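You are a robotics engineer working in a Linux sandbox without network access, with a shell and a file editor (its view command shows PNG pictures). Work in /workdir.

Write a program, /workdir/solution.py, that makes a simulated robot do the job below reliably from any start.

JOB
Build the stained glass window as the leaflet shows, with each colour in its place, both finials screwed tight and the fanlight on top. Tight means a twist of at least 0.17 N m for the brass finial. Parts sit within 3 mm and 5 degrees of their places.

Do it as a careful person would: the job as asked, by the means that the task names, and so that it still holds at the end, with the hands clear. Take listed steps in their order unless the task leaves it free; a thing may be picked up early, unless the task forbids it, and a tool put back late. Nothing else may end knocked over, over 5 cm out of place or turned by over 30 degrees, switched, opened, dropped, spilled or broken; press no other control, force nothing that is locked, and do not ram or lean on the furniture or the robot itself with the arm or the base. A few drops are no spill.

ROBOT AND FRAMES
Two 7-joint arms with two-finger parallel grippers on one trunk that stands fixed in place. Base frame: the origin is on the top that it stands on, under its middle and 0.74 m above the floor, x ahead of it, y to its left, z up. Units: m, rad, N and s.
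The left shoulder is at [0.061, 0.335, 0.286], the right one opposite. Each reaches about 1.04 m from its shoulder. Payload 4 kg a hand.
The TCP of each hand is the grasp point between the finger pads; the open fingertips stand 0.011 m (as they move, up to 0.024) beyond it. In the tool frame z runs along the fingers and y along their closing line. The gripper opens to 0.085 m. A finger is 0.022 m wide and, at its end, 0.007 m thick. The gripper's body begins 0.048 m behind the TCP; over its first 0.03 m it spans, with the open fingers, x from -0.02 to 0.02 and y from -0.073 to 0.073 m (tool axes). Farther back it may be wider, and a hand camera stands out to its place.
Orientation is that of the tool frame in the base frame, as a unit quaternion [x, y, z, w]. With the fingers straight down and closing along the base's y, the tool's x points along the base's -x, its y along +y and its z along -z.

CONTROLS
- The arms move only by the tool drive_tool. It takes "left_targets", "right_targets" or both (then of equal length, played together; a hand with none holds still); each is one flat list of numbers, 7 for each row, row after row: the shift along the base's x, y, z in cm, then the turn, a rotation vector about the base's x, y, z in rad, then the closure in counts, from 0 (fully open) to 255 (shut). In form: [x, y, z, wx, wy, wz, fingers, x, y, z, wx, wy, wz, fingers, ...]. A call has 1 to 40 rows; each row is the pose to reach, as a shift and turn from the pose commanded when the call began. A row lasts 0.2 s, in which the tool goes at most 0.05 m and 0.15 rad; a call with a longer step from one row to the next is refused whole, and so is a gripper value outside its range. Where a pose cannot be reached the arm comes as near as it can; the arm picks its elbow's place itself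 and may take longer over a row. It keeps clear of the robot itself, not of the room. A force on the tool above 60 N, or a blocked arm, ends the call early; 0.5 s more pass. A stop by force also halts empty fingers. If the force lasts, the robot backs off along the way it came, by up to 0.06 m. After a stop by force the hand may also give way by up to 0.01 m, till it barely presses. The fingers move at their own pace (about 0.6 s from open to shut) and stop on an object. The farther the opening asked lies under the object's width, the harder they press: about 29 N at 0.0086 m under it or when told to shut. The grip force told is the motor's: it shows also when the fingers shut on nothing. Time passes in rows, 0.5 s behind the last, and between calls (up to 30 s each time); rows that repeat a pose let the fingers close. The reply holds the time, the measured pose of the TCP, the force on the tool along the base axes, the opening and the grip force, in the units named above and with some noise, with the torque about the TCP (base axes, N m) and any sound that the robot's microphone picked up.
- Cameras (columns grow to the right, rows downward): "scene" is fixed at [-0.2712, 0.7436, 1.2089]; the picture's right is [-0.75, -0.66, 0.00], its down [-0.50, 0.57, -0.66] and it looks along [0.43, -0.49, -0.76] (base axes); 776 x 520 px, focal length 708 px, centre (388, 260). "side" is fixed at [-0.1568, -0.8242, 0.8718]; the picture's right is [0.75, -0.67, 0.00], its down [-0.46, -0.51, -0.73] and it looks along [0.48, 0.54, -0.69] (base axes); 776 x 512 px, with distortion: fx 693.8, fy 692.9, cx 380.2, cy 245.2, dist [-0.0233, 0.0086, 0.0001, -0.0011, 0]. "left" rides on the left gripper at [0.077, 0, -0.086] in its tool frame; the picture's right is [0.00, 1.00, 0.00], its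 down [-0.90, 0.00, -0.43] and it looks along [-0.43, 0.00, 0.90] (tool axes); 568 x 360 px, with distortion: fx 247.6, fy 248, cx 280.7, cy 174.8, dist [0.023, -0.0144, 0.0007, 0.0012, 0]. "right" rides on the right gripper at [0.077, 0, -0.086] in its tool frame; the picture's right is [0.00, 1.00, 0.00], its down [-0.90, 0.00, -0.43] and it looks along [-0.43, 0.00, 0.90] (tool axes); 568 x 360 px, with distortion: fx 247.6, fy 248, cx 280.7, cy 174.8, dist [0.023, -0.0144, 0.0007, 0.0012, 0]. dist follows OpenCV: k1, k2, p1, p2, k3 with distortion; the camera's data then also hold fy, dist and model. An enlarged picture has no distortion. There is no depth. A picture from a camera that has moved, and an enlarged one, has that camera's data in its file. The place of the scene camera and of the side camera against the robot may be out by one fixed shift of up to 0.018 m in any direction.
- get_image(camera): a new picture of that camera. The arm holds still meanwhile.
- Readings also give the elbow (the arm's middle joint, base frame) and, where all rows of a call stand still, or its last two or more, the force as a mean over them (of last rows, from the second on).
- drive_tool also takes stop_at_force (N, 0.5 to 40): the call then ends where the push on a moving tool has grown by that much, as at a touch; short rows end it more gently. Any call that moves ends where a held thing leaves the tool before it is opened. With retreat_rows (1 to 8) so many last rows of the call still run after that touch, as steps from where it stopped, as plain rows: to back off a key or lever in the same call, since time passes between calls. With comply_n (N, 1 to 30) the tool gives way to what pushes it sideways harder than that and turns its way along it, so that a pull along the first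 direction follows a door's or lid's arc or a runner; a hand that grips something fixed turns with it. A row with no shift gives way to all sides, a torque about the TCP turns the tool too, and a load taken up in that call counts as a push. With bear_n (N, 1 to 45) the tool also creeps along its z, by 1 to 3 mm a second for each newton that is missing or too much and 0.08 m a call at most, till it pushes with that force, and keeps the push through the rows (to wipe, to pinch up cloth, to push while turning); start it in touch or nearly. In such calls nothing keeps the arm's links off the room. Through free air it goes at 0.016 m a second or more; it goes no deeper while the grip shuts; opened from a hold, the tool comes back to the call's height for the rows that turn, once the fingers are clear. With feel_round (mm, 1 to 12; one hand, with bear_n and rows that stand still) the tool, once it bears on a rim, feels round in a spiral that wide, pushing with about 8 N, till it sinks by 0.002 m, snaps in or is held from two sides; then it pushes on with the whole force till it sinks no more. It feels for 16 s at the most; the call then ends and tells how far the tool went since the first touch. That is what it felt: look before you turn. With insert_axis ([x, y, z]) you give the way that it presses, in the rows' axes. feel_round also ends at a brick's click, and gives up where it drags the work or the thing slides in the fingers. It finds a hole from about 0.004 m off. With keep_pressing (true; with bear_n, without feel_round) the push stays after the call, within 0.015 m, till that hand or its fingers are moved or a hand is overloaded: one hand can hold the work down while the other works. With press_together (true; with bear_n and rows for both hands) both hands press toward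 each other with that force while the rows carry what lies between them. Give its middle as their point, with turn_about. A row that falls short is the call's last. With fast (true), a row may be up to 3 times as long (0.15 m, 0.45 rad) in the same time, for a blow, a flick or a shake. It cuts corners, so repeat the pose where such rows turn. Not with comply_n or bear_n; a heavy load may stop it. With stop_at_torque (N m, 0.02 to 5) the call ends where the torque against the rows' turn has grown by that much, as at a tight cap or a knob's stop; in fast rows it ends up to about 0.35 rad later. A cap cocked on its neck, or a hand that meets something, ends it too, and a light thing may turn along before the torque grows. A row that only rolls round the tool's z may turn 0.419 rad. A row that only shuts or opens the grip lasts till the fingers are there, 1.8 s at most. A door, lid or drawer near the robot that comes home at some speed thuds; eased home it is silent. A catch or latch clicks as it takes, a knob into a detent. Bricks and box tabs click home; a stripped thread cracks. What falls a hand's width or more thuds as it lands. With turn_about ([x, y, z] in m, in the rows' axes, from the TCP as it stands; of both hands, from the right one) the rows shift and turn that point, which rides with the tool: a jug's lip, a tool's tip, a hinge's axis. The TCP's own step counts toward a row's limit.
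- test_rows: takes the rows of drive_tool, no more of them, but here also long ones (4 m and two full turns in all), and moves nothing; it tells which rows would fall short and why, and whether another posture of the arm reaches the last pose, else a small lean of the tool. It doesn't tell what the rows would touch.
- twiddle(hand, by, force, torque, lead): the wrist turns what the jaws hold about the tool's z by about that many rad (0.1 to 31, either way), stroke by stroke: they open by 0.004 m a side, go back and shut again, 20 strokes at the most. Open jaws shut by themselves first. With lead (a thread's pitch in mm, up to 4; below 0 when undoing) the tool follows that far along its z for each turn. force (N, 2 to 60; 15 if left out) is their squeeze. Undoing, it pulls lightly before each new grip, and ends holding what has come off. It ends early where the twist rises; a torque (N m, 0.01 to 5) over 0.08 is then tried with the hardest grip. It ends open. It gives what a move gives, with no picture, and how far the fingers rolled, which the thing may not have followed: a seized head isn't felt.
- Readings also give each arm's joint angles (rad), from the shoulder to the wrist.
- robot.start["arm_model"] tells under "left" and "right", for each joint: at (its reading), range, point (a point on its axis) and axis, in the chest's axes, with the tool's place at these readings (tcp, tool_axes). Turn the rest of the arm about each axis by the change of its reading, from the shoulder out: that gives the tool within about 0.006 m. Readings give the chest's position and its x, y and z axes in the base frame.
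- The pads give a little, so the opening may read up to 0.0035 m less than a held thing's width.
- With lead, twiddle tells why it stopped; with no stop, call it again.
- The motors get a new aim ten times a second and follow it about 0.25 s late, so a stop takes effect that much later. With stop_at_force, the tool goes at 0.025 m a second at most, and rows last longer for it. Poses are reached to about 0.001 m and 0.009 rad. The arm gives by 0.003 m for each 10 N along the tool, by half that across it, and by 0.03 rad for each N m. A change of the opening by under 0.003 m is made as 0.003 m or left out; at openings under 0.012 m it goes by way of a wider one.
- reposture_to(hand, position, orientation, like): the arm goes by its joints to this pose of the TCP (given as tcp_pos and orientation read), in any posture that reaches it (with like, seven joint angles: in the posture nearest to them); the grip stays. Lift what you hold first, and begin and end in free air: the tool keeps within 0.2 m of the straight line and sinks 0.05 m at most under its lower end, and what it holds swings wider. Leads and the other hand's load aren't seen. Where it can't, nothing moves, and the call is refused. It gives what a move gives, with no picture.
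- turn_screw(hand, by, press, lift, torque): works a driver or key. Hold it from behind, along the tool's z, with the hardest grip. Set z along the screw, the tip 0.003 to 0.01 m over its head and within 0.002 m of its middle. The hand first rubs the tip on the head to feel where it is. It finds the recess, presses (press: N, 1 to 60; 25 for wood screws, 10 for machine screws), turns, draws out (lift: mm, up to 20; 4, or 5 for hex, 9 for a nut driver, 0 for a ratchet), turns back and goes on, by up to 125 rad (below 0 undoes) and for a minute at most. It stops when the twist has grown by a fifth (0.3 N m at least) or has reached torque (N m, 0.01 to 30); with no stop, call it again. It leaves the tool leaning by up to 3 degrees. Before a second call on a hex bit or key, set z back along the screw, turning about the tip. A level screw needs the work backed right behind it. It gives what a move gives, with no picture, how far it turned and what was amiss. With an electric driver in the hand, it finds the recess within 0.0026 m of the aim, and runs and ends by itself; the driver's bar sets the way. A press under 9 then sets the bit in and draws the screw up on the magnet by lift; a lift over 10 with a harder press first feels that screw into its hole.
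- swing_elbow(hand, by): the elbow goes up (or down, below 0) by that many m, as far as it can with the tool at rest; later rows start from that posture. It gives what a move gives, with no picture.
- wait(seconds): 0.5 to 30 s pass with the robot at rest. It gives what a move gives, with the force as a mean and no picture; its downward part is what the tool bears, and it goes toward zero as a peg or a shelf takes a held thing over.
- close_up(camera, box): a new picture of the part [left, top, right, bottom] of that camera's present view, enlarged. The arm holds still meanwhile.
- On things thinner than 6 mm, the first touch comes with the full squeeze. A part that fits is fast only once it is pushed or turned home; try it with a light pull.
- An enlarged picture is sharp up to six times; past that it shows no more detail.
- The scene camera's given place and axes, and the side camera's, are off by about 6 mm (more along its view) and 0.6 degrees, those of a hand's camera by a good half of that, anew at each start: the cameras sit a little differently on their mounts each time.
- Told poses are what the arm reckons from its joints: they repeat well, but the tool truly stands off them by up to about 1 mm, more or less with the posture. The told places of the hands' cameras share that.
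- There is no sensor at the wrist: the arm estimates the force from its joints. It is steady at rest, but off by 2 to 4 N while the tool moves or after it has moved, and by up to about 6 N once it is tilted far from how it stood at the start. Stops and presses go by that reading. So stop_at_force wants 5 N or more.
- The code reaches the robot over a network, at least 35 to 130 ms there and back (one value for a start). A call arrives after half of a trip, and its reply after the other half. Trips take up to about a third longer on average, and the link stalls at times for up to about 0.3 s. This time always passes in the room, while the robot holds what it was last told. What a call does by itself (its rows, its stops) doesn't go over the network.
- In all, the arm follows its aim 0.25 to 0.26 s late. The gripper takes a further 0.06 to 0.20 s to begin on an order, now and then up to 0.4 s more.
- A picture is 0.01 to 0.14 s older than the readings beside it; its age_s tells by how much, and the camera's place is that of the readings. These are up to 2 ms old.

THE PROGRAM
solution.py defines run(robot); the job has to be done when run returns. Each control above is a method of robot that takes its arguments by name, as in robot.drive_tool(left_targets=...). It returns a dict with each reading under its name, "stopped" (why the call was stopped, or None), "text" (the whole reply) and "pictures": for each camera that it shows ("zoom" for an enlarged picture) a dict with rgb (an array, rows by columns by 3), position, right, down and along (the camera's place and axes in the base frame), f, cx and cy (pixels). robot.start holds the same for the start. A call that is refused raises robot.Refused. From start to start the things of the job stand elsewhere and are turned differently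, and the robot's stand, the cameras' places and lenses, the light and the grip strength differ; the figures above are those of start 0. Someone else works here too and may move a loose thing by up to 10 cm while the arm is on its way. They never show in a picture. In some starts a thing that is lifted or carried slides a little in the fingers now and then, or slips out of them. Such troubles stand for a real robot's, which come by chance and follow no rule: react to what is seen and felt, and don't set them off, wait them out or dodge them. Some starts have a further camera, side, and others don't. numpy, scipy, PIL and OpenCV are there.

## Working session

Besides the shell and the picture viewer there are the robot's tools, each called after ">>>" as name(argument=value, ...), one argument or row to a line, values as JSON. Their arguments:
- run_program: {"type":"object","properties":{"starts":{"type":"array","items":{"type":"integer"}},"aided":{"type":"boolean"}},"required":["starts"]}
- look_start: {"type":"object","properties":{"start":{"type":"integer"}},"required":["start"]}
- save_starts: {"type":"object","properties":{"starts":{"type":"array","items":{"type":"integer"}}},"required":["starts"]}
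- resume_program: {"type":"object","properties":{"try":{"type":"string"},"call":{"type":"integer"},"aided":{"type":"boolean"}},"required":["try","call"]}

Start 0 reads:
time: 0.0
left_tcp_pos: [0.5366, 0.0851, 0.306]
left_orientation: [0.0, 1.0, 0.0, 0.0]
left_ft_force: [0.0, 0.0, 0.0]
left_ft_torque: [0.0, 0.0, 0.0]
left_grip_width: 0.0852
left_grip_force: 0.0
left_joint angles: [0.229, 0.606, -0.489, 1.086, 0.272, 1.508, 2.484]
left_elbow: [0.2931, 0.2819, 0.633]
right_tcp_pos: [0.308, -0.7236, 0.264]
right_orientation: [0.002, 1.0, -0.001, -0.001]
right_ft_force: [0.0, 0.0, 0.0]
right_ft_torque: [0.0, 0.0, 0.0]
right_grip_width: 0.0852
right_grip_force: 0.0
right_joint angles: [-1.22, 0.431, -0.318, 1.473, 0.14, 1.258, -2.257]
right_elbow: [0.1139, -0.495, 0.669]
chest position: [0.0, -0.0, 0.2858]
chest axes: [[1.0, -0.0004, 0.0], [0.0004, 1.0, 0.0], [0.0, 0.0, 1.0]]
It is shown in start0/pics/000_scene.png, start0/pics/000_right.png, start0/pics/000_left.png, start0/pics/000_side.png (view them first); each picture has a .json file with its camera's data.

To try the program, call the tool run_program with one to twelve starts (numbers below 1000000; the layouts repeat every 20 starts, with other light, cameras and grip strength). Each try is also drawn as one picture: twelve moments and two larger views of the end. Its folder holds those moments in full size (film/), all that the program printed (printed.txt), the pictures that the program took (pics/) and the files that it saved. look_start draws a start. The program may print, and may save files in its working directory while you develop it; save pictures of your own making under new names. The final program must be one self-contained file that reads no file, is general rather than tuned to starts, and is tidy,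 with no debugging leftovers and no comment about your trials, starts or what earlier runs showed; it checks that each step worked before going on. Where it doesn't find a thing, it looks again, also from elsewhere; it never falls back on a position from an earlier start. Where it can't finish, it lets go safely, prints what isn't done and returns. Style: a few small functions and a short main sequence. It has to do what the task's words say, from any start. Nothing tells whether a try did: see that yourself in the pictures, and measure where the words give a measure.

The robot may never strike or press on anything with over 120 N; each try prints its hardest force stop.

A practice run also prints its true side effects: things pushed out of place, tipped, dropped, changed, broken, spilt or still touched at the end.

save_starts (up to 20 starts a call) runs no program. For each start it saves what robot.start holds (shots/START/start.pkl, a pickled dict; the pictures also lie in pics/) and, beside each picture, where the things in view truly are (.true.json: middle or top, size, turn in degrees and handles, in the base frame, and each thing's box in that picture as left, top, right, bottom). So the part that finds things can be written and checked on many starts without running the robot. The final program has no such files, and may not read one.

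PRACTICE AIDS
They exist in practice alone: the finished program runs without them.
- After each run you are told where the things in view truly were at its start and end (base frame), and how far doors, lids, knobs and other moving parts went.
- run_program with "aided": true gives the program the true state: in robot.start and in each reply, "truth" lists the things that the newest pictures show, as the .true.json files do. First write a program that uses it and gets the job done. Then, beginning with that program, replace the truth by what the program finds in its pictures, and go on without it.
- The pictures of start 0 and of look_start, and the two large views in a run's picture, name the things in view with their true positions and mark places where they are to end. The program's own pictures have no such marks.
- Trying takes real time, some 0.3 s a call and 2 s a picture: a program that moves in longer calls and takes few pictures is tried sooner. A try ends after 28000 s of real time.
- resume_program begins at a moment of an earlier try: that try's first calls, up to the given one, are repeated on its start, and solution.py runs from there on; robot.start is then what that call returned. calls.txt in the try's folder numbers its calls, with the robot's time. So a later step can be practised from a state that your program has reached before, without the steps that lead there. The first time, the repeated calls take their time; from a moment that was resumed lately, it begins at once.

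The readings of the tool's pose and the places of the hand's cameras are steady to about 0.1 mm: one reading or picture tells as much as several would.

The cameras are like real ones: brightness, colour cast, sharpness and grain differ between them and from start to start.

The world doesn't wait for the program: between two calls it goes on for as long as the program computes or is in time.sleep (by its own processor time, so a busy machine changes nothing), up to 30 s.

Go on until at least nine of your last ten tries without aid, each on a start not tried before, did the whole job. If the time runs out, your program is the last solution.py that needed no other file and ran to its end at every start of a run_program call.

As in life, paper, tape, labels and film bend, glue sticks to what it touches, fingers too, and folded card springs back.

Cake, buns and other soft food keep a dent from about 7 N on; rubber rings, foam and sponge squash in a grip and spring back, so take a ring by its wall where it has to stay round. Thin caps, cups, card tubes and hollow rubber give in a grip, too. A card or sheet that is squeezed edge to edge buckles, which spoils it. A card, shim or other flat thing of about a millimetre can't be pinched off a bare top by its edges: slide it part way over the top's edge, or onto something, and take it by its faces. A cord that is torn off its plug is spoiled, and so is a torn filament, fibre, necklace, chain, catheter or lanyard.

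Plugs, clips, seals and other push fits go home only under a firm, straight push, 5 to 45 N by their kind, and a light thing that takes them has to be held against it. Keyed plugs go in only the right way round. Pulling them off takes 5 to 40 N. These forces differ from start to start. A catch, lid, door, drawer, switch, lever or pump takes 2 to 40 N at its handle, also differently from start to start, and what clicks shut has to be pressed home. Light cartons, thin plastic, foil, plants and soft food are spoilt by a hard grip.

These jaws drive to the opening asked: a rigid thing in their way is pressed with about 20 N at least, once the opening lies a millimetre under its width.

```bash
cd /workdir; ls -laR . | head -60; cat start0/pics/*.json
```

```text
.:
total 16
drwxr-xr-x  4 agent agent 4096 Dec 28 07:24 .
drwxr-xr-x 22 root  root  4096 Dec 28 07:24 ..
drwxr-xr-x  2 agent agent 4096 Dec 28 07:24 pics
drwxr-xr-x  3 agent agent 4096 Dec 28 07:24 start0

./pics:
total 8
drwxr-xr-x 2 agent agent 4096 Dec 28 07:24 .
drwxr-xr-x 4 agent agent 4096 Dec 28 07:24 ..

./start0:
total 12
drwxr-xr-x 3 agent agent 4096 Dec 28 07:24 .
drwxr-xr-x 4 agent agent 4096 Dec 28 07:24 ..
drwxr-xr-x 2 agent agent 4096 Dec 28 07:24 pics

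./start0/pics:
total 1936
drwxr-xr-x 2 agent agent   4096 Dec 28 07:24 .
drwxr-xr-x 3 agent agent   4096 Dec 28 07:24 ..
-rw-r--r-- 1 agent agent    274 Jan  1  1970 000_left.json
-rw-r--r-- 1 agent agent 296773 Jan  1  1970 000_left.png
-rw-r--r-- 1 agent agent    275 Jan  1  1970 000_right.json
-rw-r--r-- 1 agent agent 304579 Jan  1  1970 000_right.png
-rw-r--r-- 1 agent agent    199 Jan  1  1970 000_scene.json
-rw-r--r-- 1 agent agent 654213 Jan  1  1970 000_scene.png
-rw-r--r-- 1 agent agent    278 Jan  1  1970 000_side.json
-rw-r--r-- 1 agent agent 692266 Jan  1  1970 000_side.png
{"position": [0.4602, 0.0853, 0.3917], "right": [0.0002, 1.0, -0.0001], "down": [0.9031, -0.0001, 0.4294], "along": [0.4294, -0.0002, -0.9031], "f": 247.6, "cx": 280.7, "cy": 174.8, "fy": 248.0, "dist": [0.023, -0.0144, 0.0007, 0.0012, 0], "model": "radial", "age_s": 0.043}{"position": [0.2313, -0.7236, 0.3497], "right": [0.0021, 1.0, -0.0017], "down": [0.9035, -0.0012, 0.4287], "along": [0.4287, -0.0024, -0.9035], "f": 247.6, "cx": 280.7, "cy": 174.8, "fy": 248.0, "dist": [0.023, -0.0144, 0.0007, 0.0012, 0], "model": "radial", "age_s": 0.032}{"position": [-0.2712, 0.7436, 1.2089], "right": [-0.7496, -0.6619, 0.0], "down": [-0.5001, 0.5664, -0.6551], "along": [0.4336, -0.491, -0.7556], "f": 707.9, "cx": 388.0, "cy": 260.0, "age_s": 0.019}{"position": [-0.1568, -0.8242, 0.8718], "right": [0.7463, -0.6657, 0.0], "down": [-0.4567, -0.5121, -0.7275], "along": [0.4842, 0.5429, -0.6862], "f": 693.8, "cx": 380.2, "cy": 245.2, "fy": 692.9, "dist": [-0.0233, 0.0086, 0.0001, -0.0011, 0], "model": "radial", "age_s": 0.02}
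```

View /workdir/start0/pics/000_scene.png

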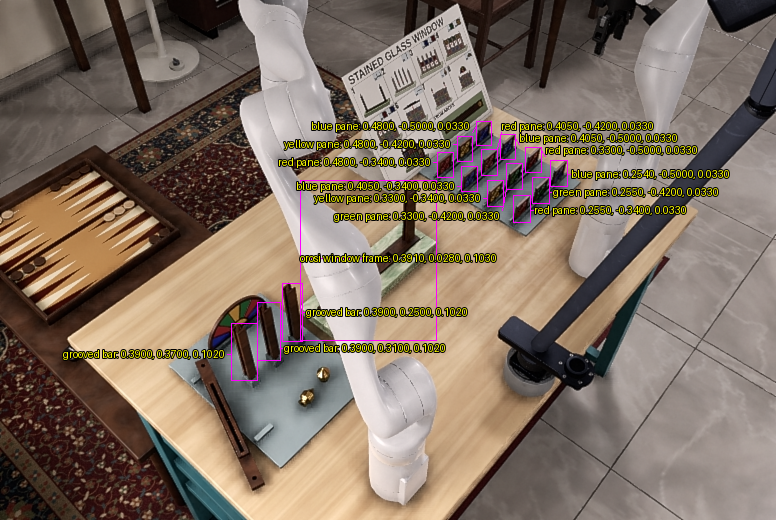

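View /workdir/start0/pics/000_side.png

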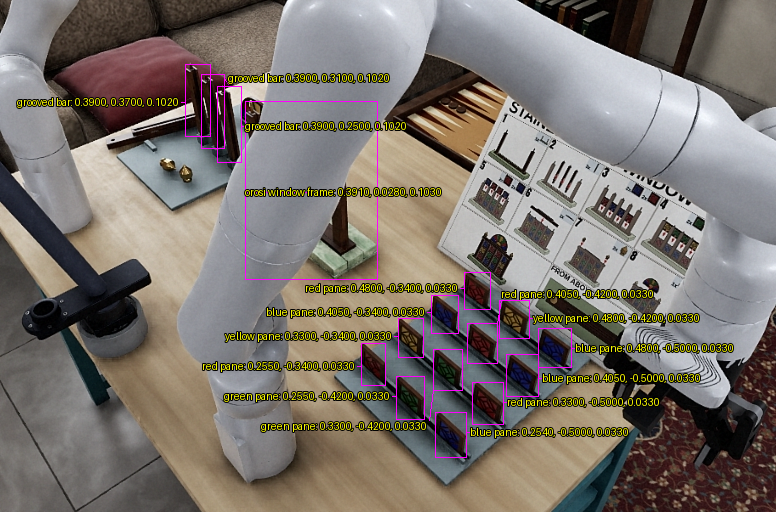

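View /workdir/start0/pics/000_left.png

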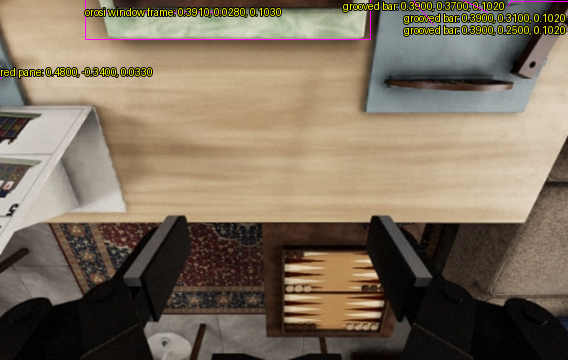

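View /workdir/start0/pics/000_right.png

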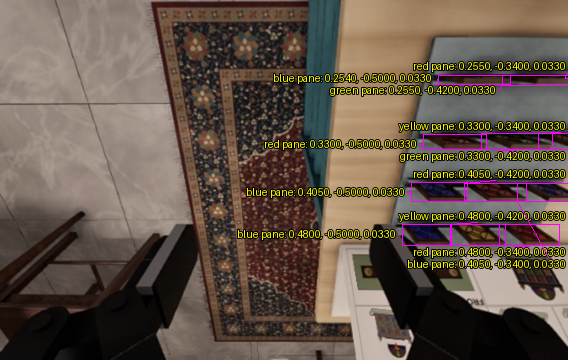

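>>> save_starts(
  starts=[0,1,2,3,4,5,6,7,8,9,10,11,12,13,14,15,16,17,18,19],
)

```text
shots/0: start.pkl, pics/000_scene.true.json, pics/000_right.true.json, pics/000_left.true.json, pics/000_side.true.json
shots/1: start.pkl, pics/000_scene.true.json, pics/000_right.true.json, pics/000_left.true.json, pics/000_side.true.json
shots/2: start.pkl, pics/000_scene.true.json, pics/000_right.true.json, pics/000_left.true.json, pics/000_side.true.json
shots/3: start.pkl, pics/000_scene.true.json, pics/000_right.true.json, pics/000_left.true.json, pics/000_side.true.json
shots/4: start.pkl, pics/000_scene.true.json, pics/000_right.true.json, pics/000_left.true.json, pics/000_side.true.json
shots/5: start.pkl, pics/000_scene.true.json, pics/000_right.true.json, pics/000_left.true.json, pics/000_side.true.json
shots/6: start.pkl, pics/000_scene.true.json, pics/000_right.true.json, pics/000_left.true.json, pics/000_side.true.json
shots/7: start.pkl, pics/000_scene.true.json, pics/000_right.true.json, pics/000_left.true.json, pics/000_side.true.json
shots/8: start.pkl, pics/000_scene.true.json, pics/000_right.true.json, pics/000_left.true.json, pics/000_side.true.json
shots/9: start.pkl, pics/000_scene.true.json, pics/000_right.true.json, pics/000_left.true.json, pics/000_side.true.json
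shots/10: start.pkl, pics/000_scene.true.json, pics/000_right.true.json, pics/000_left.true.json, pics/000_side.true.json
shots/11: start.pkl, pics/000_scene.true.json, pics/000_right.true.json, pics/000_left.true.json, pics/000_side.true.json
shots/12: start.pkl, pics/000_scene.true.json, pics/000_right.true.json, pics/000_left.true.json, pics/000_side.true.json
shots/13: start.pkl, pics/000_scene.true.json, pics/000_right.true.json, pics/000_left.true.json, pics/000_side.true.json
shots/14: start.pkl, pics/000_scene.true.json, pics/000_right.true.json, pics/000_left.true.json, pics/000_side.true.json
shots/15: start.pkl, pics/000_scene.true.json, pics/000_right.true.json, pics/000_left.true.json, pics/000_side.true.json
shots/16: start.pkl, pics/000_scene.true.json, pics/000_right.true.json, pics/000_left.true.json, pics/000_side.true.json
shots/17: start.pkl, pics/000_scene.true.json, pics/000_right.true.json, pics/000_left.true.json, pics/000_side.true.json
shots/18: start.pkl, pics/000_scene.true.json, pics/000_right.true.json, pics/000_left.true.json, pics/000_side.true.json
shots/19: start.pkl, pics/000_scene.true.json, pics/000_right.true.json, pics/000_left.true.json, pics/000_side.true.json
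```

```bash
cd /workdir; nproc; free -g; python3 -c "import cv2, scipy, numpy; print(cv2.__version__, scipy.__version__, numpy.__version__)"; python3 --version; pip list 2>/dev/null
```

```text
2
               total        used        free      shared  buff/cache   available
Mem:               3           0           3           0           0           3
Swap:              0           0           0
4.12.0 1.16.1 2.3.5
Python 3.13.15
```

```bash
cd /workdir; ls shots/0 shots/0/pics; cat shots/0/pics/000_scene.true.json; echo; python3 -c "
import pickle
d=pickle.load(open('shots/0/start.pkl','rb'))
for k,v in d.items():
    if k=='pictures':
        for c,p in v.items(): print(c,{a:(b if a!='rgb' else b.shape) for a,b in p.items()})
    else: print(k,v)
"
```

```text
shots/0:
pics
start.pkl

shots/0/pics:
000_left.json
000_left.png
000_left.true.json
000_right.json
000_right.png
000_right.true.json
000_scene.json
000_scene.png
000_scene.true.json
000_side.json
000_side.png
000_side.true.json
{"time_s": 0.0, "things": [{"name": "orosi window frame", "centre": [0.391, 0.028, 0.103], "size": [0.33, 0.1, 0.206], "yaw": -90.0, "tilt": 0, "foot_top_z": [0.0, 0.206], "box": [300, 180, 436, 340]}, {"name": "grooved bar", "centre": [0.39, 0.37, 0.102], "size": [0.018, 0.018, 0.187], "yaw": -90.0, "tilt": 0, "foot_top_z": [0.008, 0.195], "box": [231, 323, 257, 380]}, {"name": "grooved bar", "centre": [0.39, 0.31, 0.102], "size": [0.018, 0.018, 0.187], "yaw": -90.0, "tilt": 0, "foot_top_z": [0.008, 0.195], "box": [257, 302, 280, 360]}, {"name": "grooved bar", "centre": [0.39, 0.25, 0.102], "size": [0.018, 0.018, 0.187], "yaw": -90.0, "tilt": 0, "foot_top_z": [0.008, 0.195], "box": [282, 283, 302, 341]}, {"name": "red pane", "centre": [0.405, -0.42, 0.033], "size": [0.05, 0.05, 0.006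], "yaw": -90.0, "tilt": 90, "foot_top_z": [0.008, 0.058], "box": [481, 149, 497, 175]}, {"name": "blue pane", "centre": [0.405, -0.5, 0.033], "size": [0.05, 0.05, 0.006], "yaw": -90.0, "tilt": 90, "foot_top_z": [0.008, 0.058], "box": [500, 134, 515, 159]}, {"name": "blue pane", "centre": [0.48, -0.5, 0.033], "size": [0.05, 0.05, 0.006], "yaw": -90.0, "tilt": 90, "foot_top_z": [0.008, 0.058], "box": [476, 121, 491, 145]}, {"name": "red pane", "centre": [0.48, -0.34, 0.033], "size": [0.05, 0.05, 0.006], "yaw": -90.0, "tilt": 90, "foot_top_z": [0.008, 0.058], "box": [437, 152, 453, 177]}, {"name": "yellow pane", "centre": [0.33, -0.34, 0.033], "size": [0.05, 0.05, 0.006], "yaw": -90.0, "tilt": 90, "foot_top_z": [0.008, 0.058], "box": [487, 180, 503, 206]}, {"name": "green pane", "centre": [0.255, -0.42, 0.033], "size": [0.05, 0.05, 0.006], "yaw": -90.0, "tilt": 90, "foot_top_z": [0.008, 0.058], "box": [532, 177, 549, 203]}, {"name": "green pane", "centre": [0.33, -0.42, 0.033], "size": [0.05, 0.05, 0.006], "yaw": -90.0, "tilt": 90, "foot_top_z": [0.008, 0.058], "box": [506, 163, 522, 189]}, {"name": "yellow pane", "centre": [0.48, -0.42, 0.033], "size": [0.05, 0.05, 0.006], "yaw": -90.0, "tilt": 90, "foot_top_z": [0.008, 0.058], "box": [457, 136, 472, 161]}, {"name": "blue pane", "centre": [0.405, -0.34, 0.033], "size": [0.05, 0.05, 0.006], "yaw": -90.0, "tilt": 90, "foot_top_z": [0.008, 0.058], "box": [461, 166, 477, 191]}, {"name": "red pane", "centre": [0.255, -0.34, 0.033], "size": [0.05, 0.05, 0.006], "yaw": -90.0, "tilt": 90, "foot_top_z": [0.008, 0.058], "box": [513, 195, 530, 222]}, {"name": "red pane", "centre": [0.33, -0.5, 0.033], "size": [0.05, 0.05, 0.006], "yaw": -90.0, "tilt": 90, "foot_top_z": [0.008, 0.058], "box": [525, 147, 541, 172]}, {"name": "blue pane",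 "centre": [0.254, -0.5, 0.033], "size": [0.05, 0.05, 0.006], "yaw": -90.0, "tilt": 90, "foot_top_z": [0.008, 0.058], "box": [550, 160, 567, 186]}]}
stopped None
text time: 0.0
left_tcp_pos: [0.5366, 0.0851, 0.306]
left_orientation: [0.0, 1.0, 0.0, 0.0]
left_ft_force: [0.0, 0.0, 0.0]
left_ft_torque: [0.0, 0.0, 0.0]
left_grip_width: 0.0852
left_grip_force: 0.0
left_joint angles: [0.229, 0.606, -0.489, 1.086, 0.272, 1.508, 2.484]
left_elbow: [0.2931, 0.2819, 0.633]
right_tcp_pos: [0.308, -0.7236, 0.264]
right_orientation: [0.002, 1.0, -0.001, -0.001]
right_ft_force: [0.0, 0.0, 0.0]
right_ft_torque: [0.0, 0.0, 0.0]
right_grip_width: 0.0852
right_grip_force: 0.0
right_joint angles: [-1.22, 0.431, -0.318, 1.473, 0.14, 1.258, -2.257]
right_elbow: [0.1139, -0.495, 0.669]
chest position: [0.0, -0.0, 0.2858]
chest axes: [[1.0, -0.0004, 0.0], [0.0004, 1.0, 0.0], [0.0, 0.0, 1.0]]
time 0.0
left_tcp_pos [0.5366, 0.0851, 0.306]
left_orientation [0.0, 1.0, 0.0, 0.0]
left_ft_force [0.0, 0.0, 0.0]
left_ft_torque [0.0, 0.0, 0.0]
left_grip_width 0.0852
left_grip_force 0.0
left_joint angles [0.229, 0.606, -0.489, 1.086, 0.272, 1.508, 2.484]
left_elbow [0.2931, 0.2819, 0.633]
right_tcp_pos [0.308, -0.7236, 0.264]
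right_orientation [0.002, 1.0, -0.001, -0.001]
right_ft_force [0.0, 0.0, 0.0]
right_ft_torque [0.0, 0.0, 0.0]
right_grip_width 0.0852
right_grip_force 0.0
right_joint angles [-1.22, 0.431, -0.318, 1.473, 0.14, 1.258, -2.257]
right_elbow [0.1139, -0.495, 0.669]
chest position [0.0, -0.0, 0.2858]
chest axes [[1.0, -0.0004, 0.0], [0.0004, 1.0, 0.0], [0.0, 0.0, 1.0]]
scene {'position': array([-0.2712,  0.7436,  1.2089]), 'right': array([-0.7496, -0.6619,  0.    ]), 'down': array([-0.5001,  0.5664, -0.6551]), 'along': array([ 0.4336, -0.491 , -0.7556]), 'f': 707.9, 'cx': 388.0, 'cy': 260.0, 'age_s': 0.019, 'rgb': (520, 776, 3)}
right {'position': array([ 0.2313, -0.7236,  0.3497]), 'right': array([ 0.0021,  1.    , -0.0017]), 'down': array([ 0.9035, -0.0012,  0.4287]), 'along': array([ 0.4287, -0.0024, -0.9035]), 'f': 247.6, 'cx': 280.7, 'cy': 174.8, 'fy': 248.0, 'dist': array([ 0.023 , -0.0144,  0.0007,  0.0012,  0.    ]), 'model': 'radial', 'age_s': 0.032, 'rgb': (360, 568, 3)}
left {'position': array([0.4602, 0.0853, 0.3917]), 'right': array([ 2.e-04,  1.e+00, -1.e-04]), 'down': array([ 9.031e-01, -1.000e-04,  4.294e-01]), 'along': array([ 4.294e-01, -2.000e-04, -9.031e-01]), 'f': 247.6, 'cx': 280.7, 'cy': 174.8, 'fy': 248.0, 'dist': array([ 0.023 , -0.0144,  0.0007,  0.0012,  0.    ]), 'model': 'radial', 'age_s': 0.043, 'rgb': (360, 568, 3)}
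side {'position': array([-0.1568, -0.8242,  0.8718]), 'right': array([ 0.7463, -0.6657,  0.    ]), 'down': array([-0.4567, -0.5121, -0.7275]), 'along': array([ 0.4842,  0.5429, -0.6862]), 'f': 693.8, 'cx': 380.2, 'cy': 245.2, 'fy': 692.9, 'dist': array([-0.0233,  0.0086,  0.0001, -0.0011,  0.    ]), 'model': 'radial', 'age_s': 0.02, 'rgb': (512, 776, 3)}
arm_model {'left': {'at': [0.22864, 0.60615, -0.48887, 1.08647, 0.2714, 1.50884, 2.48378], 'range': [[-3.05433, 3.05433], [-2.19911, 2.19911], [-3.05433, 3.05433], [0.03491, 2.53073], [-3.05433, 3.05433], [-2.04204, 2.04204], [-3.05433, 3.05433]], 'point': [[0.06, 0.33, -0.1283], [0.0612, 0.3352, 0.0], [0.1794, 0.3143, 0.1729], [0.2924, 0.2822, 0.3476], [0.4534, 0.1501, 0.3363], [0.5369, 0.0853, 0.3297], [0.5367, 0.0852, 0.1622]], 'axis': [[0.0, 0.0, -1.0], [0.2266, 0.974, 0.0], [0.5548, -0.1291, 0.8219], [0.576, 0.7724, -0.2675], [0.7896, -0.6104, -0.0623], [0.6116, 0.7912, 0.0001], [-0.0003, 0.0003, -1.0]], 'slides': [False, False, False, False, False, False, False], 'tcp': [0.5367, 0.0852, 0.0202], 'tool_axes': [[-1.0, 0.0002, 0.0003], [0.0002, 1.0, 0.0003], [-0.0003, 0.0003, -1.0]]}, 'right': {'at': [-1.22068, 0.43022, -0.31817, 1.47376, 0.1391, 1.25926, -2.25671], 'range': [[-3.05433, 3.05433], [-2.19911, 2.19911], [-3.05433, 3.05433], [0.03491, 2.53073], [-3.05433, 3.05433], [-2.04204, 2.04204], [-3.05433, 3.05433]], 'point': [[0.06, -0.33, -0.1283], [0.055, -0.3318, 0.0], [0.0791, -0.4165, 0.1912], [0.1142, -0.4951, 0.3833], [0.2445, -0.6452, 0.3203], [0.3083, -0.7233, 0.2879], [0.3083, -0.7234, 0.1204]], 'axis': [[0.0, 0.0, 1.0], [0.9394, 0.3429, 0.0], [-0.143, 0.3918, -0.9089], [0.7947, 0.5928, 0.1305], [-0.601, 0.7383, 0.3062], [0.7752, 0.6317, -0.0015], [0.0009, 0.0012, 1.0]], 'slides': [False, False, False, False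, False, False, False], 'tcp': [0.3082, -0.7236, -0.0216], 'tool_axes': [[-1.0, 0.0022, 0.0009], [0.0022, 1.0, -0.0012], [-0.0009, -0.0012, -1.0]]}}
```

```bash
cd /workdir; mkdir -p tmp; python3 -c "
import pickle,cv2,numpy as np
ims=[]
for s in range(20):
    d=pickle.load(open(f'shots/{s}/start.pkl','rb'))
    im=d['pictures']['scene']['rgb']
    print(s,im.shape,list(d['pictures']),d['left_tcp_pos'],d['right_tcp_pos'],d['chest position'], d['pictures']['left']['rgb'].shape,d['pictures']['left']['f'], d['pictures']['scene']['position'])
    im=cv2.resize(im,(776,520))[:,:,::-1].copy()
    cv2.putText(im,str(s),(10,30),0,1,(0,255,255),2)
    ims.append(im)
for k in range(4):
    a=ims[k*6:k*6+6]
    while len(a)<6:a.append(np.zeros_like(ims[0]))
    cv2.imwrite(f'tmp/m{k}.png',np.vstack([np.hstack(a[0:2]),np.hstack(a[2:4]),np.hstack(a[4:6])]))
"
```

```text
0 (520, 776, 3) ['scene', 'right', 'left', 'side'] [0.5366, 0.0851, 0.306] [0.308, -0.7236, 0.264] [0.0, -0.0, 0.2858] (360, 568, 3) 247.6 [-0.2712  0.7436  1.2089]
1 (520, 776, 3) ['scene', 'right', 'left', 'side'] [0.4598, 0.0068, 0.3649] [0.46, -0.4017, 0.3641] [0.0, 0.0001, 0.2857] (360, 568, 3) 247.6 [ 0.1833 -0.9757  0.6953]
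2 (520, 776, 3) ['scene', 'right', 'left', 'side'] [0.5378, 0.0776, 0.3122] [0.379, -0.2605, 0.3465] [-0.0, 0.0001, 0.2858] (360, 568, 3) 247.6 [ 0.5917 -0.5844  1.0075]
3 (520, 776, 3) ['scene', 'right', 'left', 'side'] [0.4593, 0.0213, 0.3645] [0.5229, -0.4934, 0.2881] [-0.0, 0.0001, 0.2858] (360, 568, 3) 247.6 [-0.5042  0.8721  1.4984]
4 (520, 776, 3) ['scene', 'right', 'left', 'side'] [0.459, 0.03, 0.3644] [0.5381, -0.407, 0.2942] [-0.0001, -0.0001, 0.2858] (360, 568, 3) 247.6 [-0.1517  0.4602  0.9032]
5 (520, 776, 3) ['scene', 'right', 'left', 'side'] [0.4566, 0.0515, 0.3643] [0.4543, -0.2987, 0.3228] [0.0001, -0.0, 0.2859] (360, 568, 3) 247.6 [-0.3926 -0.8174  1.0575]
6 (520, 776, 3) ['scene', 'right', 'left', 'side'] [0.541, 0.0521, 0.2983] [0.3858, -0.2519, 0.3588] [-0.0, 0.0001, 0.2859] (360, 568, 3) 247.6 [-0.3197  0.6611  1.135 ]
7 (520, 776, 3) ['scene', 'right', 'left', 'side'] [0.4583, -0.0374, 0.3652] [0.4793, -0.439, 0.3248] [0.0002, -0.0001, 0.2857] (360, 568, 3) 247.6 [-0.2237 -0.7351  0.7636]
8 (520, 776, 3) ['scene', 'right', 'left', 'side'] [0.4533, 0.0794, 0.3074] [0.5299, -0.4812, 0.2873] [0.0, 0.0, 0.2857] (360, 568, 3) 247.6 [-0.2009 -0.6914  0.7745]
9 (520, 776, 3) ['scene', 'right', 'left', 'side'] [0.5435, 0.0061, 0.2894] [0.5049, -0.4498, 0.2736] [0.0, -0.0, 0.2856] (360, 568, 3) 247.6 [-0.679  -1.1323  1.1492]
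10 (520, 776, 3) ['scene', 'right', 'left', 'side'] [0.4563, 0.0556, 0.3648] [0.4268, -0.338, 0.2957] [-0.0, 0.0, 0.2857] (360, 568, 3) 247.6 [-0.3234 -0.8326  1.1022]
11 (520, 776, 3) ['scene', 'right', 'left', 'side'] [0.3691, 0.0736, 0.3563] [0.4027, -0.3653, 0.2998] [-0.0, -0.0, 0.2857] (360, 568, 3) 247.6 [-0.4792  0.729   0.9536]
12 (520, 776, 3) ['scene', 'right', 'left', 'side'] [0.54, 0.0641, 0.31] [0.397, -0.3714, 0.3364] [0.0, 0.0, 0.2857] (360, 568, 3) 247.6 [-0.4834  0.7438  0.965 ]
13 (520, 776, 3) ['scene', 'right', 'left', 'side'] [0.4599, 0.0005, 0.3643] [0.4377, -0.3226, 0.3169] [-0.0, 0.0, 0.2858] (360, 568, 3) 247.6 [-0.3049 -0.9437  1.0454]
14 (520, 776, 3) ['scene', 'right', 'left', 'side'] [0.4561, 0.0597, 0.3651] [0.5077, -0.3961, 0.257] [-0.0, 0.0001, 0.2858] (360, 568, 3) 247.6 [-0.5467 -0.901   1.4682]
15 (520, 776, 3) ['scene', 'right', 'left', 'side'] [0.5406, 0.0546, 0.303] [0.3707, -0.2718, 0.3554] [-0.0001, 0.0, 0.2859] (360, 568, 3) 247.6 [-0.2788 -0.8534  1.1118]
16 (520, 776, 3) ['scene', 'right', 'left', 'side'] [0.452, 0.0817, 0.3415] [0.4473, -0.3088, 0.2758] [0.0, 0.0001, 0.2859] (360, 568, 3) 247.6 [ 1.0152 -0.2183  0.9143]
17 (520, 776, 3) ['scene', 'right', 'left', 'side'] [0.4588, 0.0398, 0.3653] [0.4572, -0.3583, 0.2929] [0.0001, -0.0, 0.2857] (360, 568, 3) 247.6 [-0.168   0.5867  0.8789]
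18 (520, 776, 3) ['scene', 'right', 'left', 'side'] [0.4525, 0.081, 0.3542] [0.4563, -0.2966, 0.2706] [0.0, -0.0, 0.2858] (360, 568, 3) 247.6 [-0.1856 -0.9411  1.0875]
19 (520, 776, 3) ['scene', 'right', 'left', 'side'] [0.4566, 0.0536, 0.3643] [0.3925, -0.3764, 0.35] [-0.0002, 0.0, 0.2858] (360, 568, 3) 247.6 [-0.5096 -0.9106  0.8348]
```

View /workdir/tmp/m0.png

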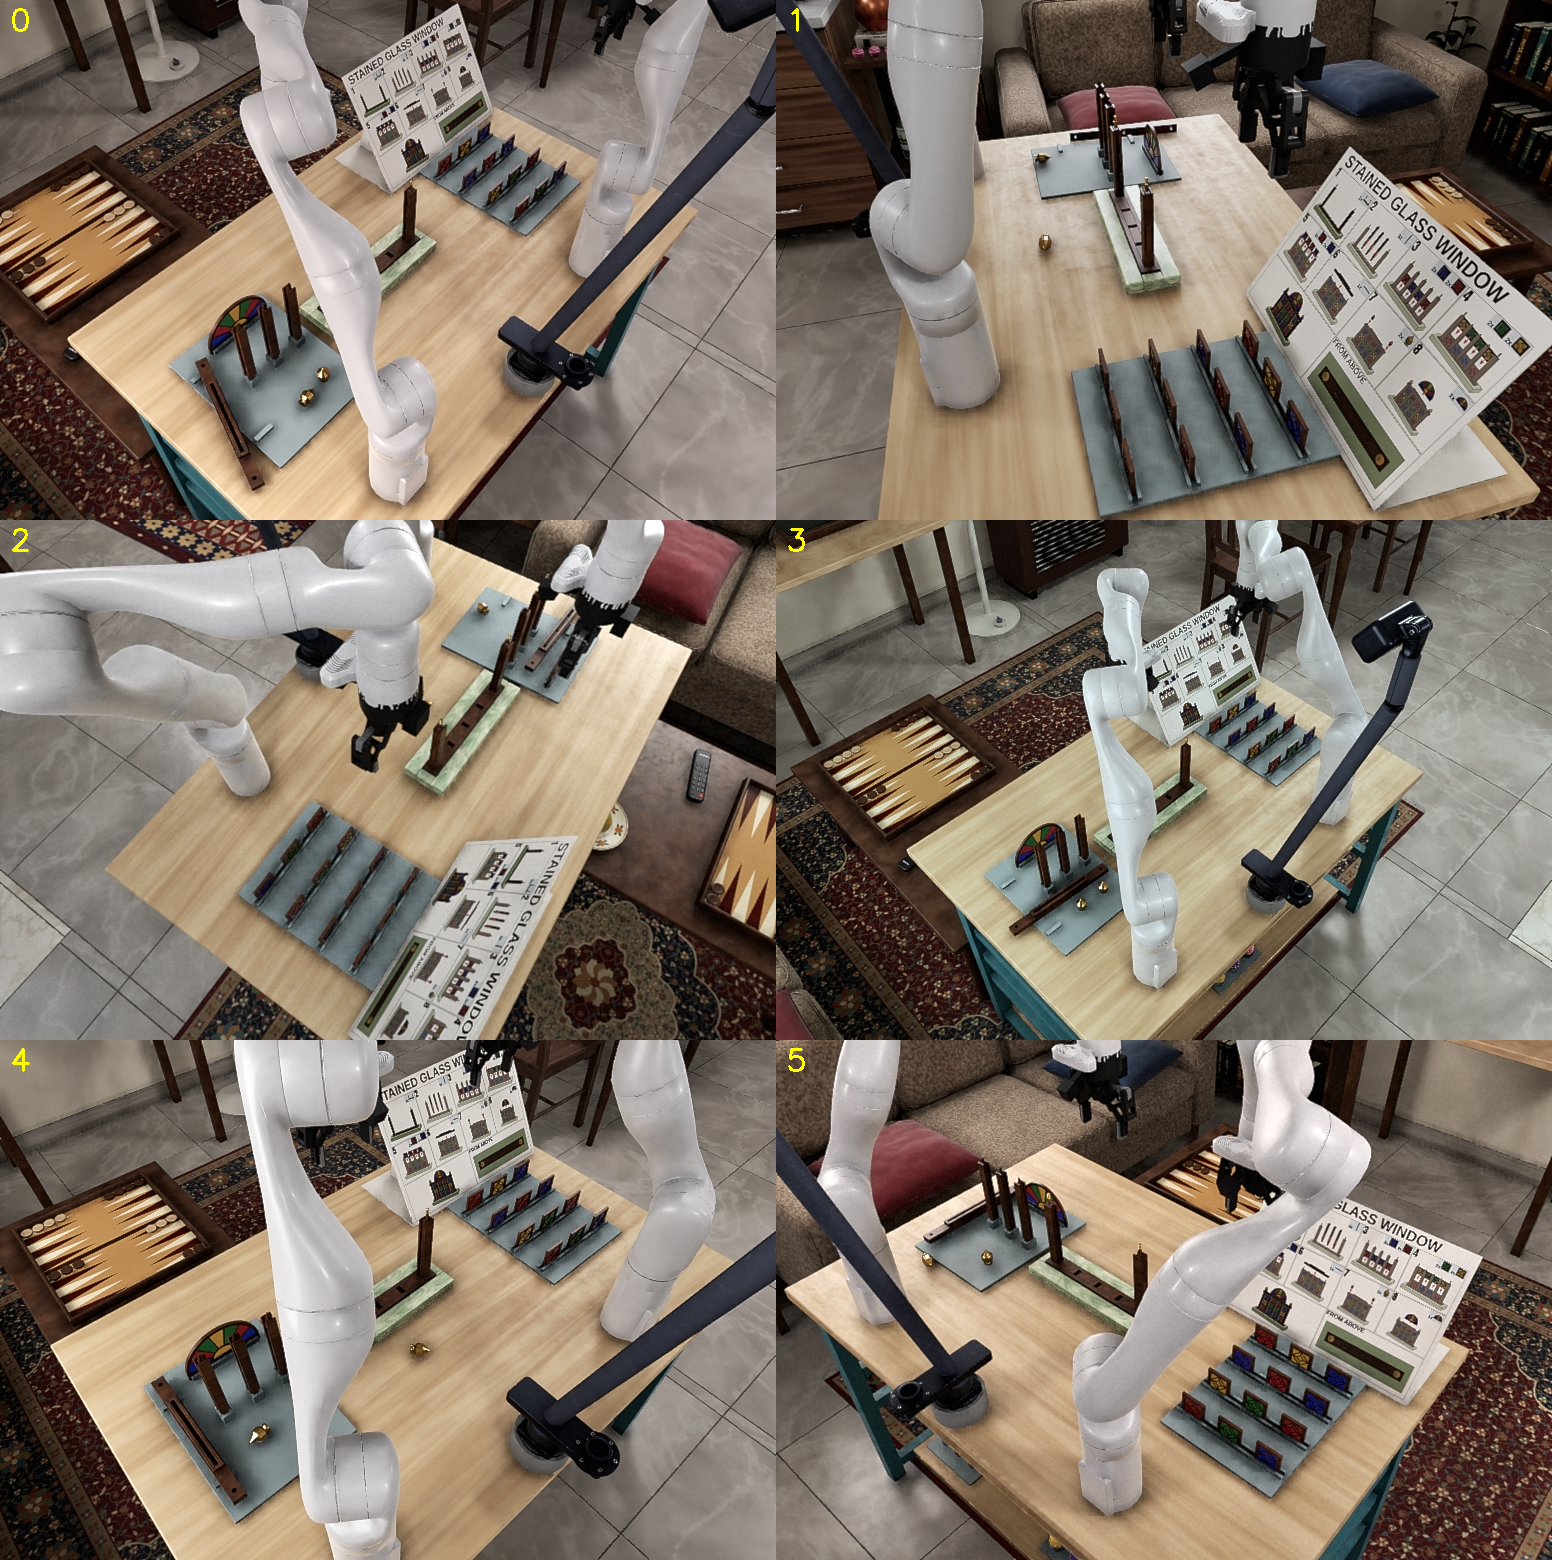

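View /workdir/tmp/m1.png

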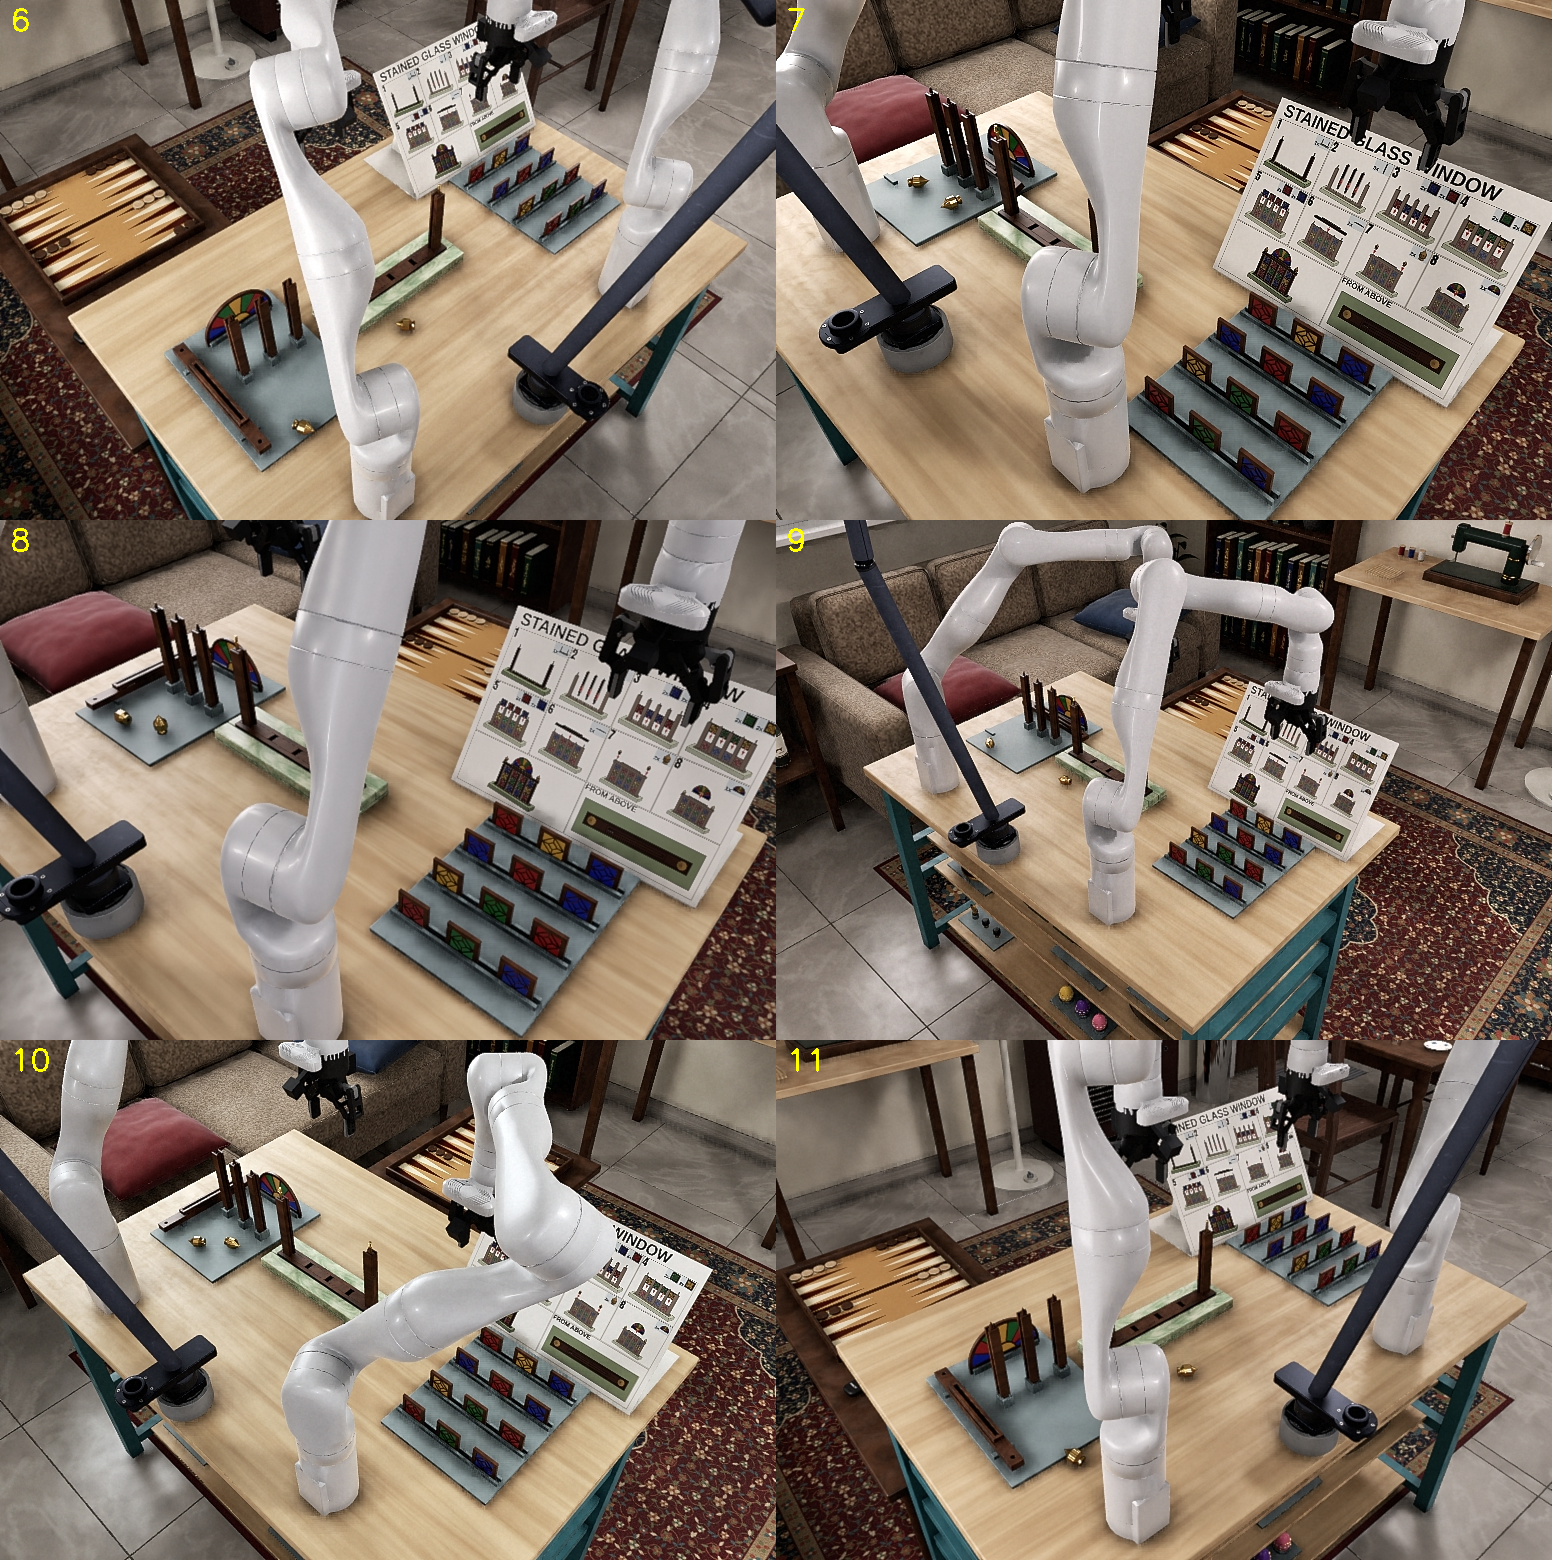

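```bash
cd /workdir; python3 -c "
import json,glob
for s in range(20):
    th={}
    for f in glob.glob(f'shots/{s}/pics/*.true.json'):
        for t in json.load(open(f))['things']:
            th[(t['name'],tuple(t['centre']))]=t
    print('==',s, len(th))
    print('  ',[(t['name'][:5],t['centre'][:2],t['yaw']) for k,t in sorted(th.items()) if 'pane' not in t['name']])
    P=[t for k,t in sorted(th.items()) if 'pane' in t['name']]
    import collections
    print('  ',dict(collections.Counter(t['name'] for t in P)), 'x',min(t['centre'][0] for t in P),max(t['centre'][0] for t in P),'y',min(t['centre'][1] for t in P),max(t['centre'][1] for t in P),set(round(t['yaw']) for t in P), set(tuple(t['size']) for t in th.values()))
"
```

```text
== 0 16
   [('groov', [0.39, 0.25], -90.0), ('groov', [0.39, 0.31], -90.0), ('groov', [0.39, 0.37], -90.0), ('orosi', [0.391, 0.028], -90.0)]
   {'blue pane': 4, 'green pane': 2, 'red pane': 4, 'yellow pane': 2} x 0.254 0.48 y -0.5 -0.34 {-90} {(0.05, 0.05, 0.006), (0.018, 0.018, 0.187), (0.33, 0.1, 0.206)}
== 1 16
   [('groov', [0.39, 0.2], -90.0), ('groov', [0.39, 0.26], -90.0), ('groov', [0.39, 0.32], -90.0), ('orosi', [0.38, -0.03], -90.0)]
   {'blue pane': 4, 'green pane': 2, 'red pane': 4, 'yellow pane': 2} x 0.255 0.48 y -0.55 -0.39 {-90} {(0.05, 0.05, 0.006), (0.018, 0.018, 0.187), (0.33, 0.1, 0.206)}
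== 2 16
   [('groov', [0.39, 0.25], -90.0), ('groov', [0.39, 0.31], -90.0), ('groov', [0.39, 0.37], -90.0), ('orosi', [0.393, 0.028], -93.0)]
   {'blue pane': 4, 'green pane': 2, 'red pane': 4, 'yellow pane': 2} x 0.255 0.48 y -0.5 -0.34 {-90} {(0.05, 0.05, 0.006), (0.018, 0.018, 0.187), (0.33, 0.1, 0.206)}
== 3 16
   [('groov', [0.39, 0.25], -90.0), ('groov', [0.39, 0.31], -90.0), ('groov', [0.39, 0.37], -90.0), ('orosi', [0.38, 0.02], -90.0)]
   {'blue pane': 4, 'green pane': 2, 'red pane': 4, 'yellow pane': 2} x 0.254 0.48 y -0.5 -0.34 {-90} {(0.05, 0.05, 0.006), (0.018, 0.018, 0.187), (0.33, 0.1, 0.206)}
== 4 16
   [('groov', [0.39, 0.25], -90.0), ('groov', [0.39, 0.31], -90.0), ('groov', [0.39, 0.37], -90.0), ('orosi', [0.391, 0.025], -89.0)]
   {'blue pane': 4, 'green pane': 2, 'red pane': 4, 'yellow pane': 2} x 0.254 0.48 y -0.5 -0.34 {-90} {(0.05, 0.05, 0.006), (0.018, 0.018, 0.187), (0.33, 0.1, 0.206)}
== 5 16
   [('groov', [0.39, 0.25], -90.0), ('groov', [0.39, 0.31], -90.0), ('groov', [0.39, 0.37], -90.0), ('orosi', [0.38, 0.02], -90.0)]
   {'blue pane': 4, 'green pane': 2, 'red pane': 4, 'yellow pane': 2} x 0.254 0.48 y -0.5 -0.34 {-90} {(0.05, 0.05, 0.006), (0.018, 0.018, 0.187), (0.33, 0.1, 0.206)}
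== 6 16
   [('groov', [0.39, 0.25], -90.0), ('groov', [0.39, 0.31], -90.0), ('groov', [0.39, 0.37], -90.0), ('orosi', [0.38, 0.02], -90.0)]
   {'blue pane': 4, 'green pane': 2, 'red pane': 4, 'yellow pane': 2} x 0.255 0.48 y -0.5 -0.34 {-90} {(0.05, 0.05, 0.006), (0.018, 0.018, 0.187), (0.33, 0.1, 0.206)}
== 7 16
   [('groov', [0.29, 0.25], -90.0), ('groov', [0.29, 0.31], -90.0), ('groov', [0.29, 0.37], -90.0), ('orosi', [0.28, 0.02], -90.0)]
   {'blue pane': 4, 'green pane': 2, 'red pane': 4, 'yellow pane': 2} x 0.165 0.392 y -0.504 -0.342 {-90} {(0.05, 0.05, 0.006), (0.018, 0.018, 0.187), (0.33, 0.1, 0.206)}
== 8 16
   [('groov', [0.39, 0.25], -90.0), ('groov', [0.39, 0.31], -90.0), ('groov', [0.39, 0.37], -90.0), ('orosi', [0.391, 0.026], -91.0)]
   {'blue pane': 4, 'green pane': 2, 'red pane': 4, 'yellow pane': 2} x 0.254 0.48 y -0.5 -0.34 {-90} {(0.05, 0.05, 0.006), (0.018, 0.018, 0.187), (0.33, 0.1, 0.206)}
== 9 16
   [('groov', [0.39, 0.25], -90.0), ('groov', [0.39, 0.31], -90.0), ('groov', [0.39, 0.37], -90.0), ('orosi', [0.38, 0.02], -90.0)]
   {'blue pane': 4, 'green pane': 2, 'red pane': 4, 'yellow pane': 2} x 0.254 0.48 y -0.5 -0.34 {-90} {(0.05, 0.05, 0.006), (0.018, 0.018, 0.187), (0.33, 0.1, 0.206)}
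== 10 16
   [('groov', [0.39, 0.25], -90.0), ('groov', [0.39, 0.31], -90.0), ('groov', [0.39, 0.37], -90.0), ('orosi', [0.385, 0.019], -89.0)]
   {'blue pane': 4, 'green pane': 2, 'red pane': 4, 'yellow pane': 2} x 0.254 0.48 y -0.5 -0.34 {-90} {(0.05, 0.05, 0.006), (0.018, 0.018, 0.187), (0.33, 0.1, 0.206)}
== 11 16
   [('groov', [0.39, 0.25], -90.0), ('groov', [0.39, 0.31], -90.0), ('groov', [0.39, 0.37], -90.0), ('orosi', [0.387, 0.02], -89.0)]
   {'blue pane': 4, 'green pane': 2, 'red pane': 4, 'yellow pane': 2} x 0.254 0.48 y -0.5 -0.34 {-90} {(0.05, 0.05, 0.006), (0.018, 0.018, 0.187), (0.33, 0.1, 0.206)}
== 12 16
   [('groov', [0.39, 0.25], -90.0), ('groov', [0.39, 0.31], -90.0), ('groov', [0.39, 0.37], -90.0), ('orosi', [0.38, 0.02], -90.0)]
   {'blue pane': 4, 'green pane': 2, 'red pane': 4, 'yellow pane': 2} x 0.254 0.48 y -0.5 -0.34 {-90} {(0.05, 0.05, 0.006), (0.018, 0.018, 0.187), (0.33, 0.1, 0.206)}
== 13 16
   [('groov', [0.34, 0.25], -90.0), ('groov', [0.34, 0.31], -90.0), ('groov', [0.34, 0.37], -90.0), ('orosi', [0.33, 0.02], -90.0)]
   {'blue pane': 4, 'green pane': 2, 'red pane': 4, 'yellow pane': 2} x 0.204 0.43 y -0.5 -0.34 {-90} {(0.05, 0.05, 0.006), (0.018, 0.018, 0.187), (0.33, 0.1, 0.206)}
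== 14 16
   [('groov', [0.39, 0.25], -90.0), ('groov', [0.39, 0.31], -90.0), ('groov', [0.39, 0.37], -90.0), ('orosi', [0.38, 0.02], -90.0)]
   {'blue pane': 4, 'green pane': 2, 'red pane': 4, 'yellow pane': 2} x 0.254 0.48 y -0.5 -0.34 {-90} {(0.05, 0.05, 0.006), (0.018, 0.018, 0.187), (0.33, 0.1, 0.206)}
== 15 16
   [('groov', [0.39, 0.25], -90.0), ('groov', [0.39, 0.31], -90.0), ('groov', [0.39, 0.37], -90.0), ('orosi', [0.38, 0.02], -90.0)]
   {'blue pane': 4, 'green pane': 2, 'red pane': 4, 'yellow pane': 2} x 0.255 0.48 y -0.5 -0.34 {-90} {(0.05, 0.05, 0.006), (0.018, 0.018, 0.187), (0.33, 0.1, 0.206)}
== 16 16
   [('groov', [0.39, 0.25], -90.0), ('groov', [0.39, 0.31], -90.0), ('groov', [0.39, 0.37], -90.0), ('orosi', [0.38, 0.02], -90.0)]
   {'blue pane': 4, 'green pane': 2, 'red pane': 4, 'yellow pane': 2} x 0.253 0.482 y -0.501 -0.336 {-89} {(0.05, 0.05, 0.006), (0.018, 0.018, 0.187), (0.33, 0.1, 0.206)}
== 17 16
   [('groov', [0.39, 0.25], -90.0), ('groov', [0.39, 0.31], -90.0), ('groov', [0.39, 0.37], -90.0), ('orosi', [0.38, 0.02], -90.0)]
   {'blue pane': 4, 'green pane': 2, 'red pane': 4, 'yellow pane': 2} x 0.254 0.48 y -0.5 -0.34 {-90} {(0.05, 0.05, 0.006), (0.018, 0.018, 0.187), (0.33, 0.1, 0.206)}
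== 18 16
   [('groov', [0.39, 0.25], -90.0), ('groov', [0.39, 0.31], -90.0), ('groov', [0.39, 0.37], -90.0), ('orosi', [0.394, 0.025], -87.0)]
   {'blue pane': 4, 'green pane': 2, 'red pane': 4, 'yellow pane': 2} x 0.254 0.48 y -0.5 -0.34 {-90} {(0.05, 0.05, 0.006), (0.018, 0.018, 0.187), (0.33, 0.1, 0.206)}
== 19 16
   [('groov', [0.39, 0.25], -90.0), ('groov', [0.39, 0.31], -90.0), ('groov', [0.39, 0.37], -90.0), ('orosi', [0.38, 0.02], -90.0)]
   {'blue pane': 4, 'green pane': 2, 'red pane': 4, 'yellow pane': 2} x 0.267 0.493 y -0.502 -0.342 {-90} {(0.05, 0.05, 0.006), (0.018, 0.018, 0.187), (0.33, 0.1, 0.206)}
```

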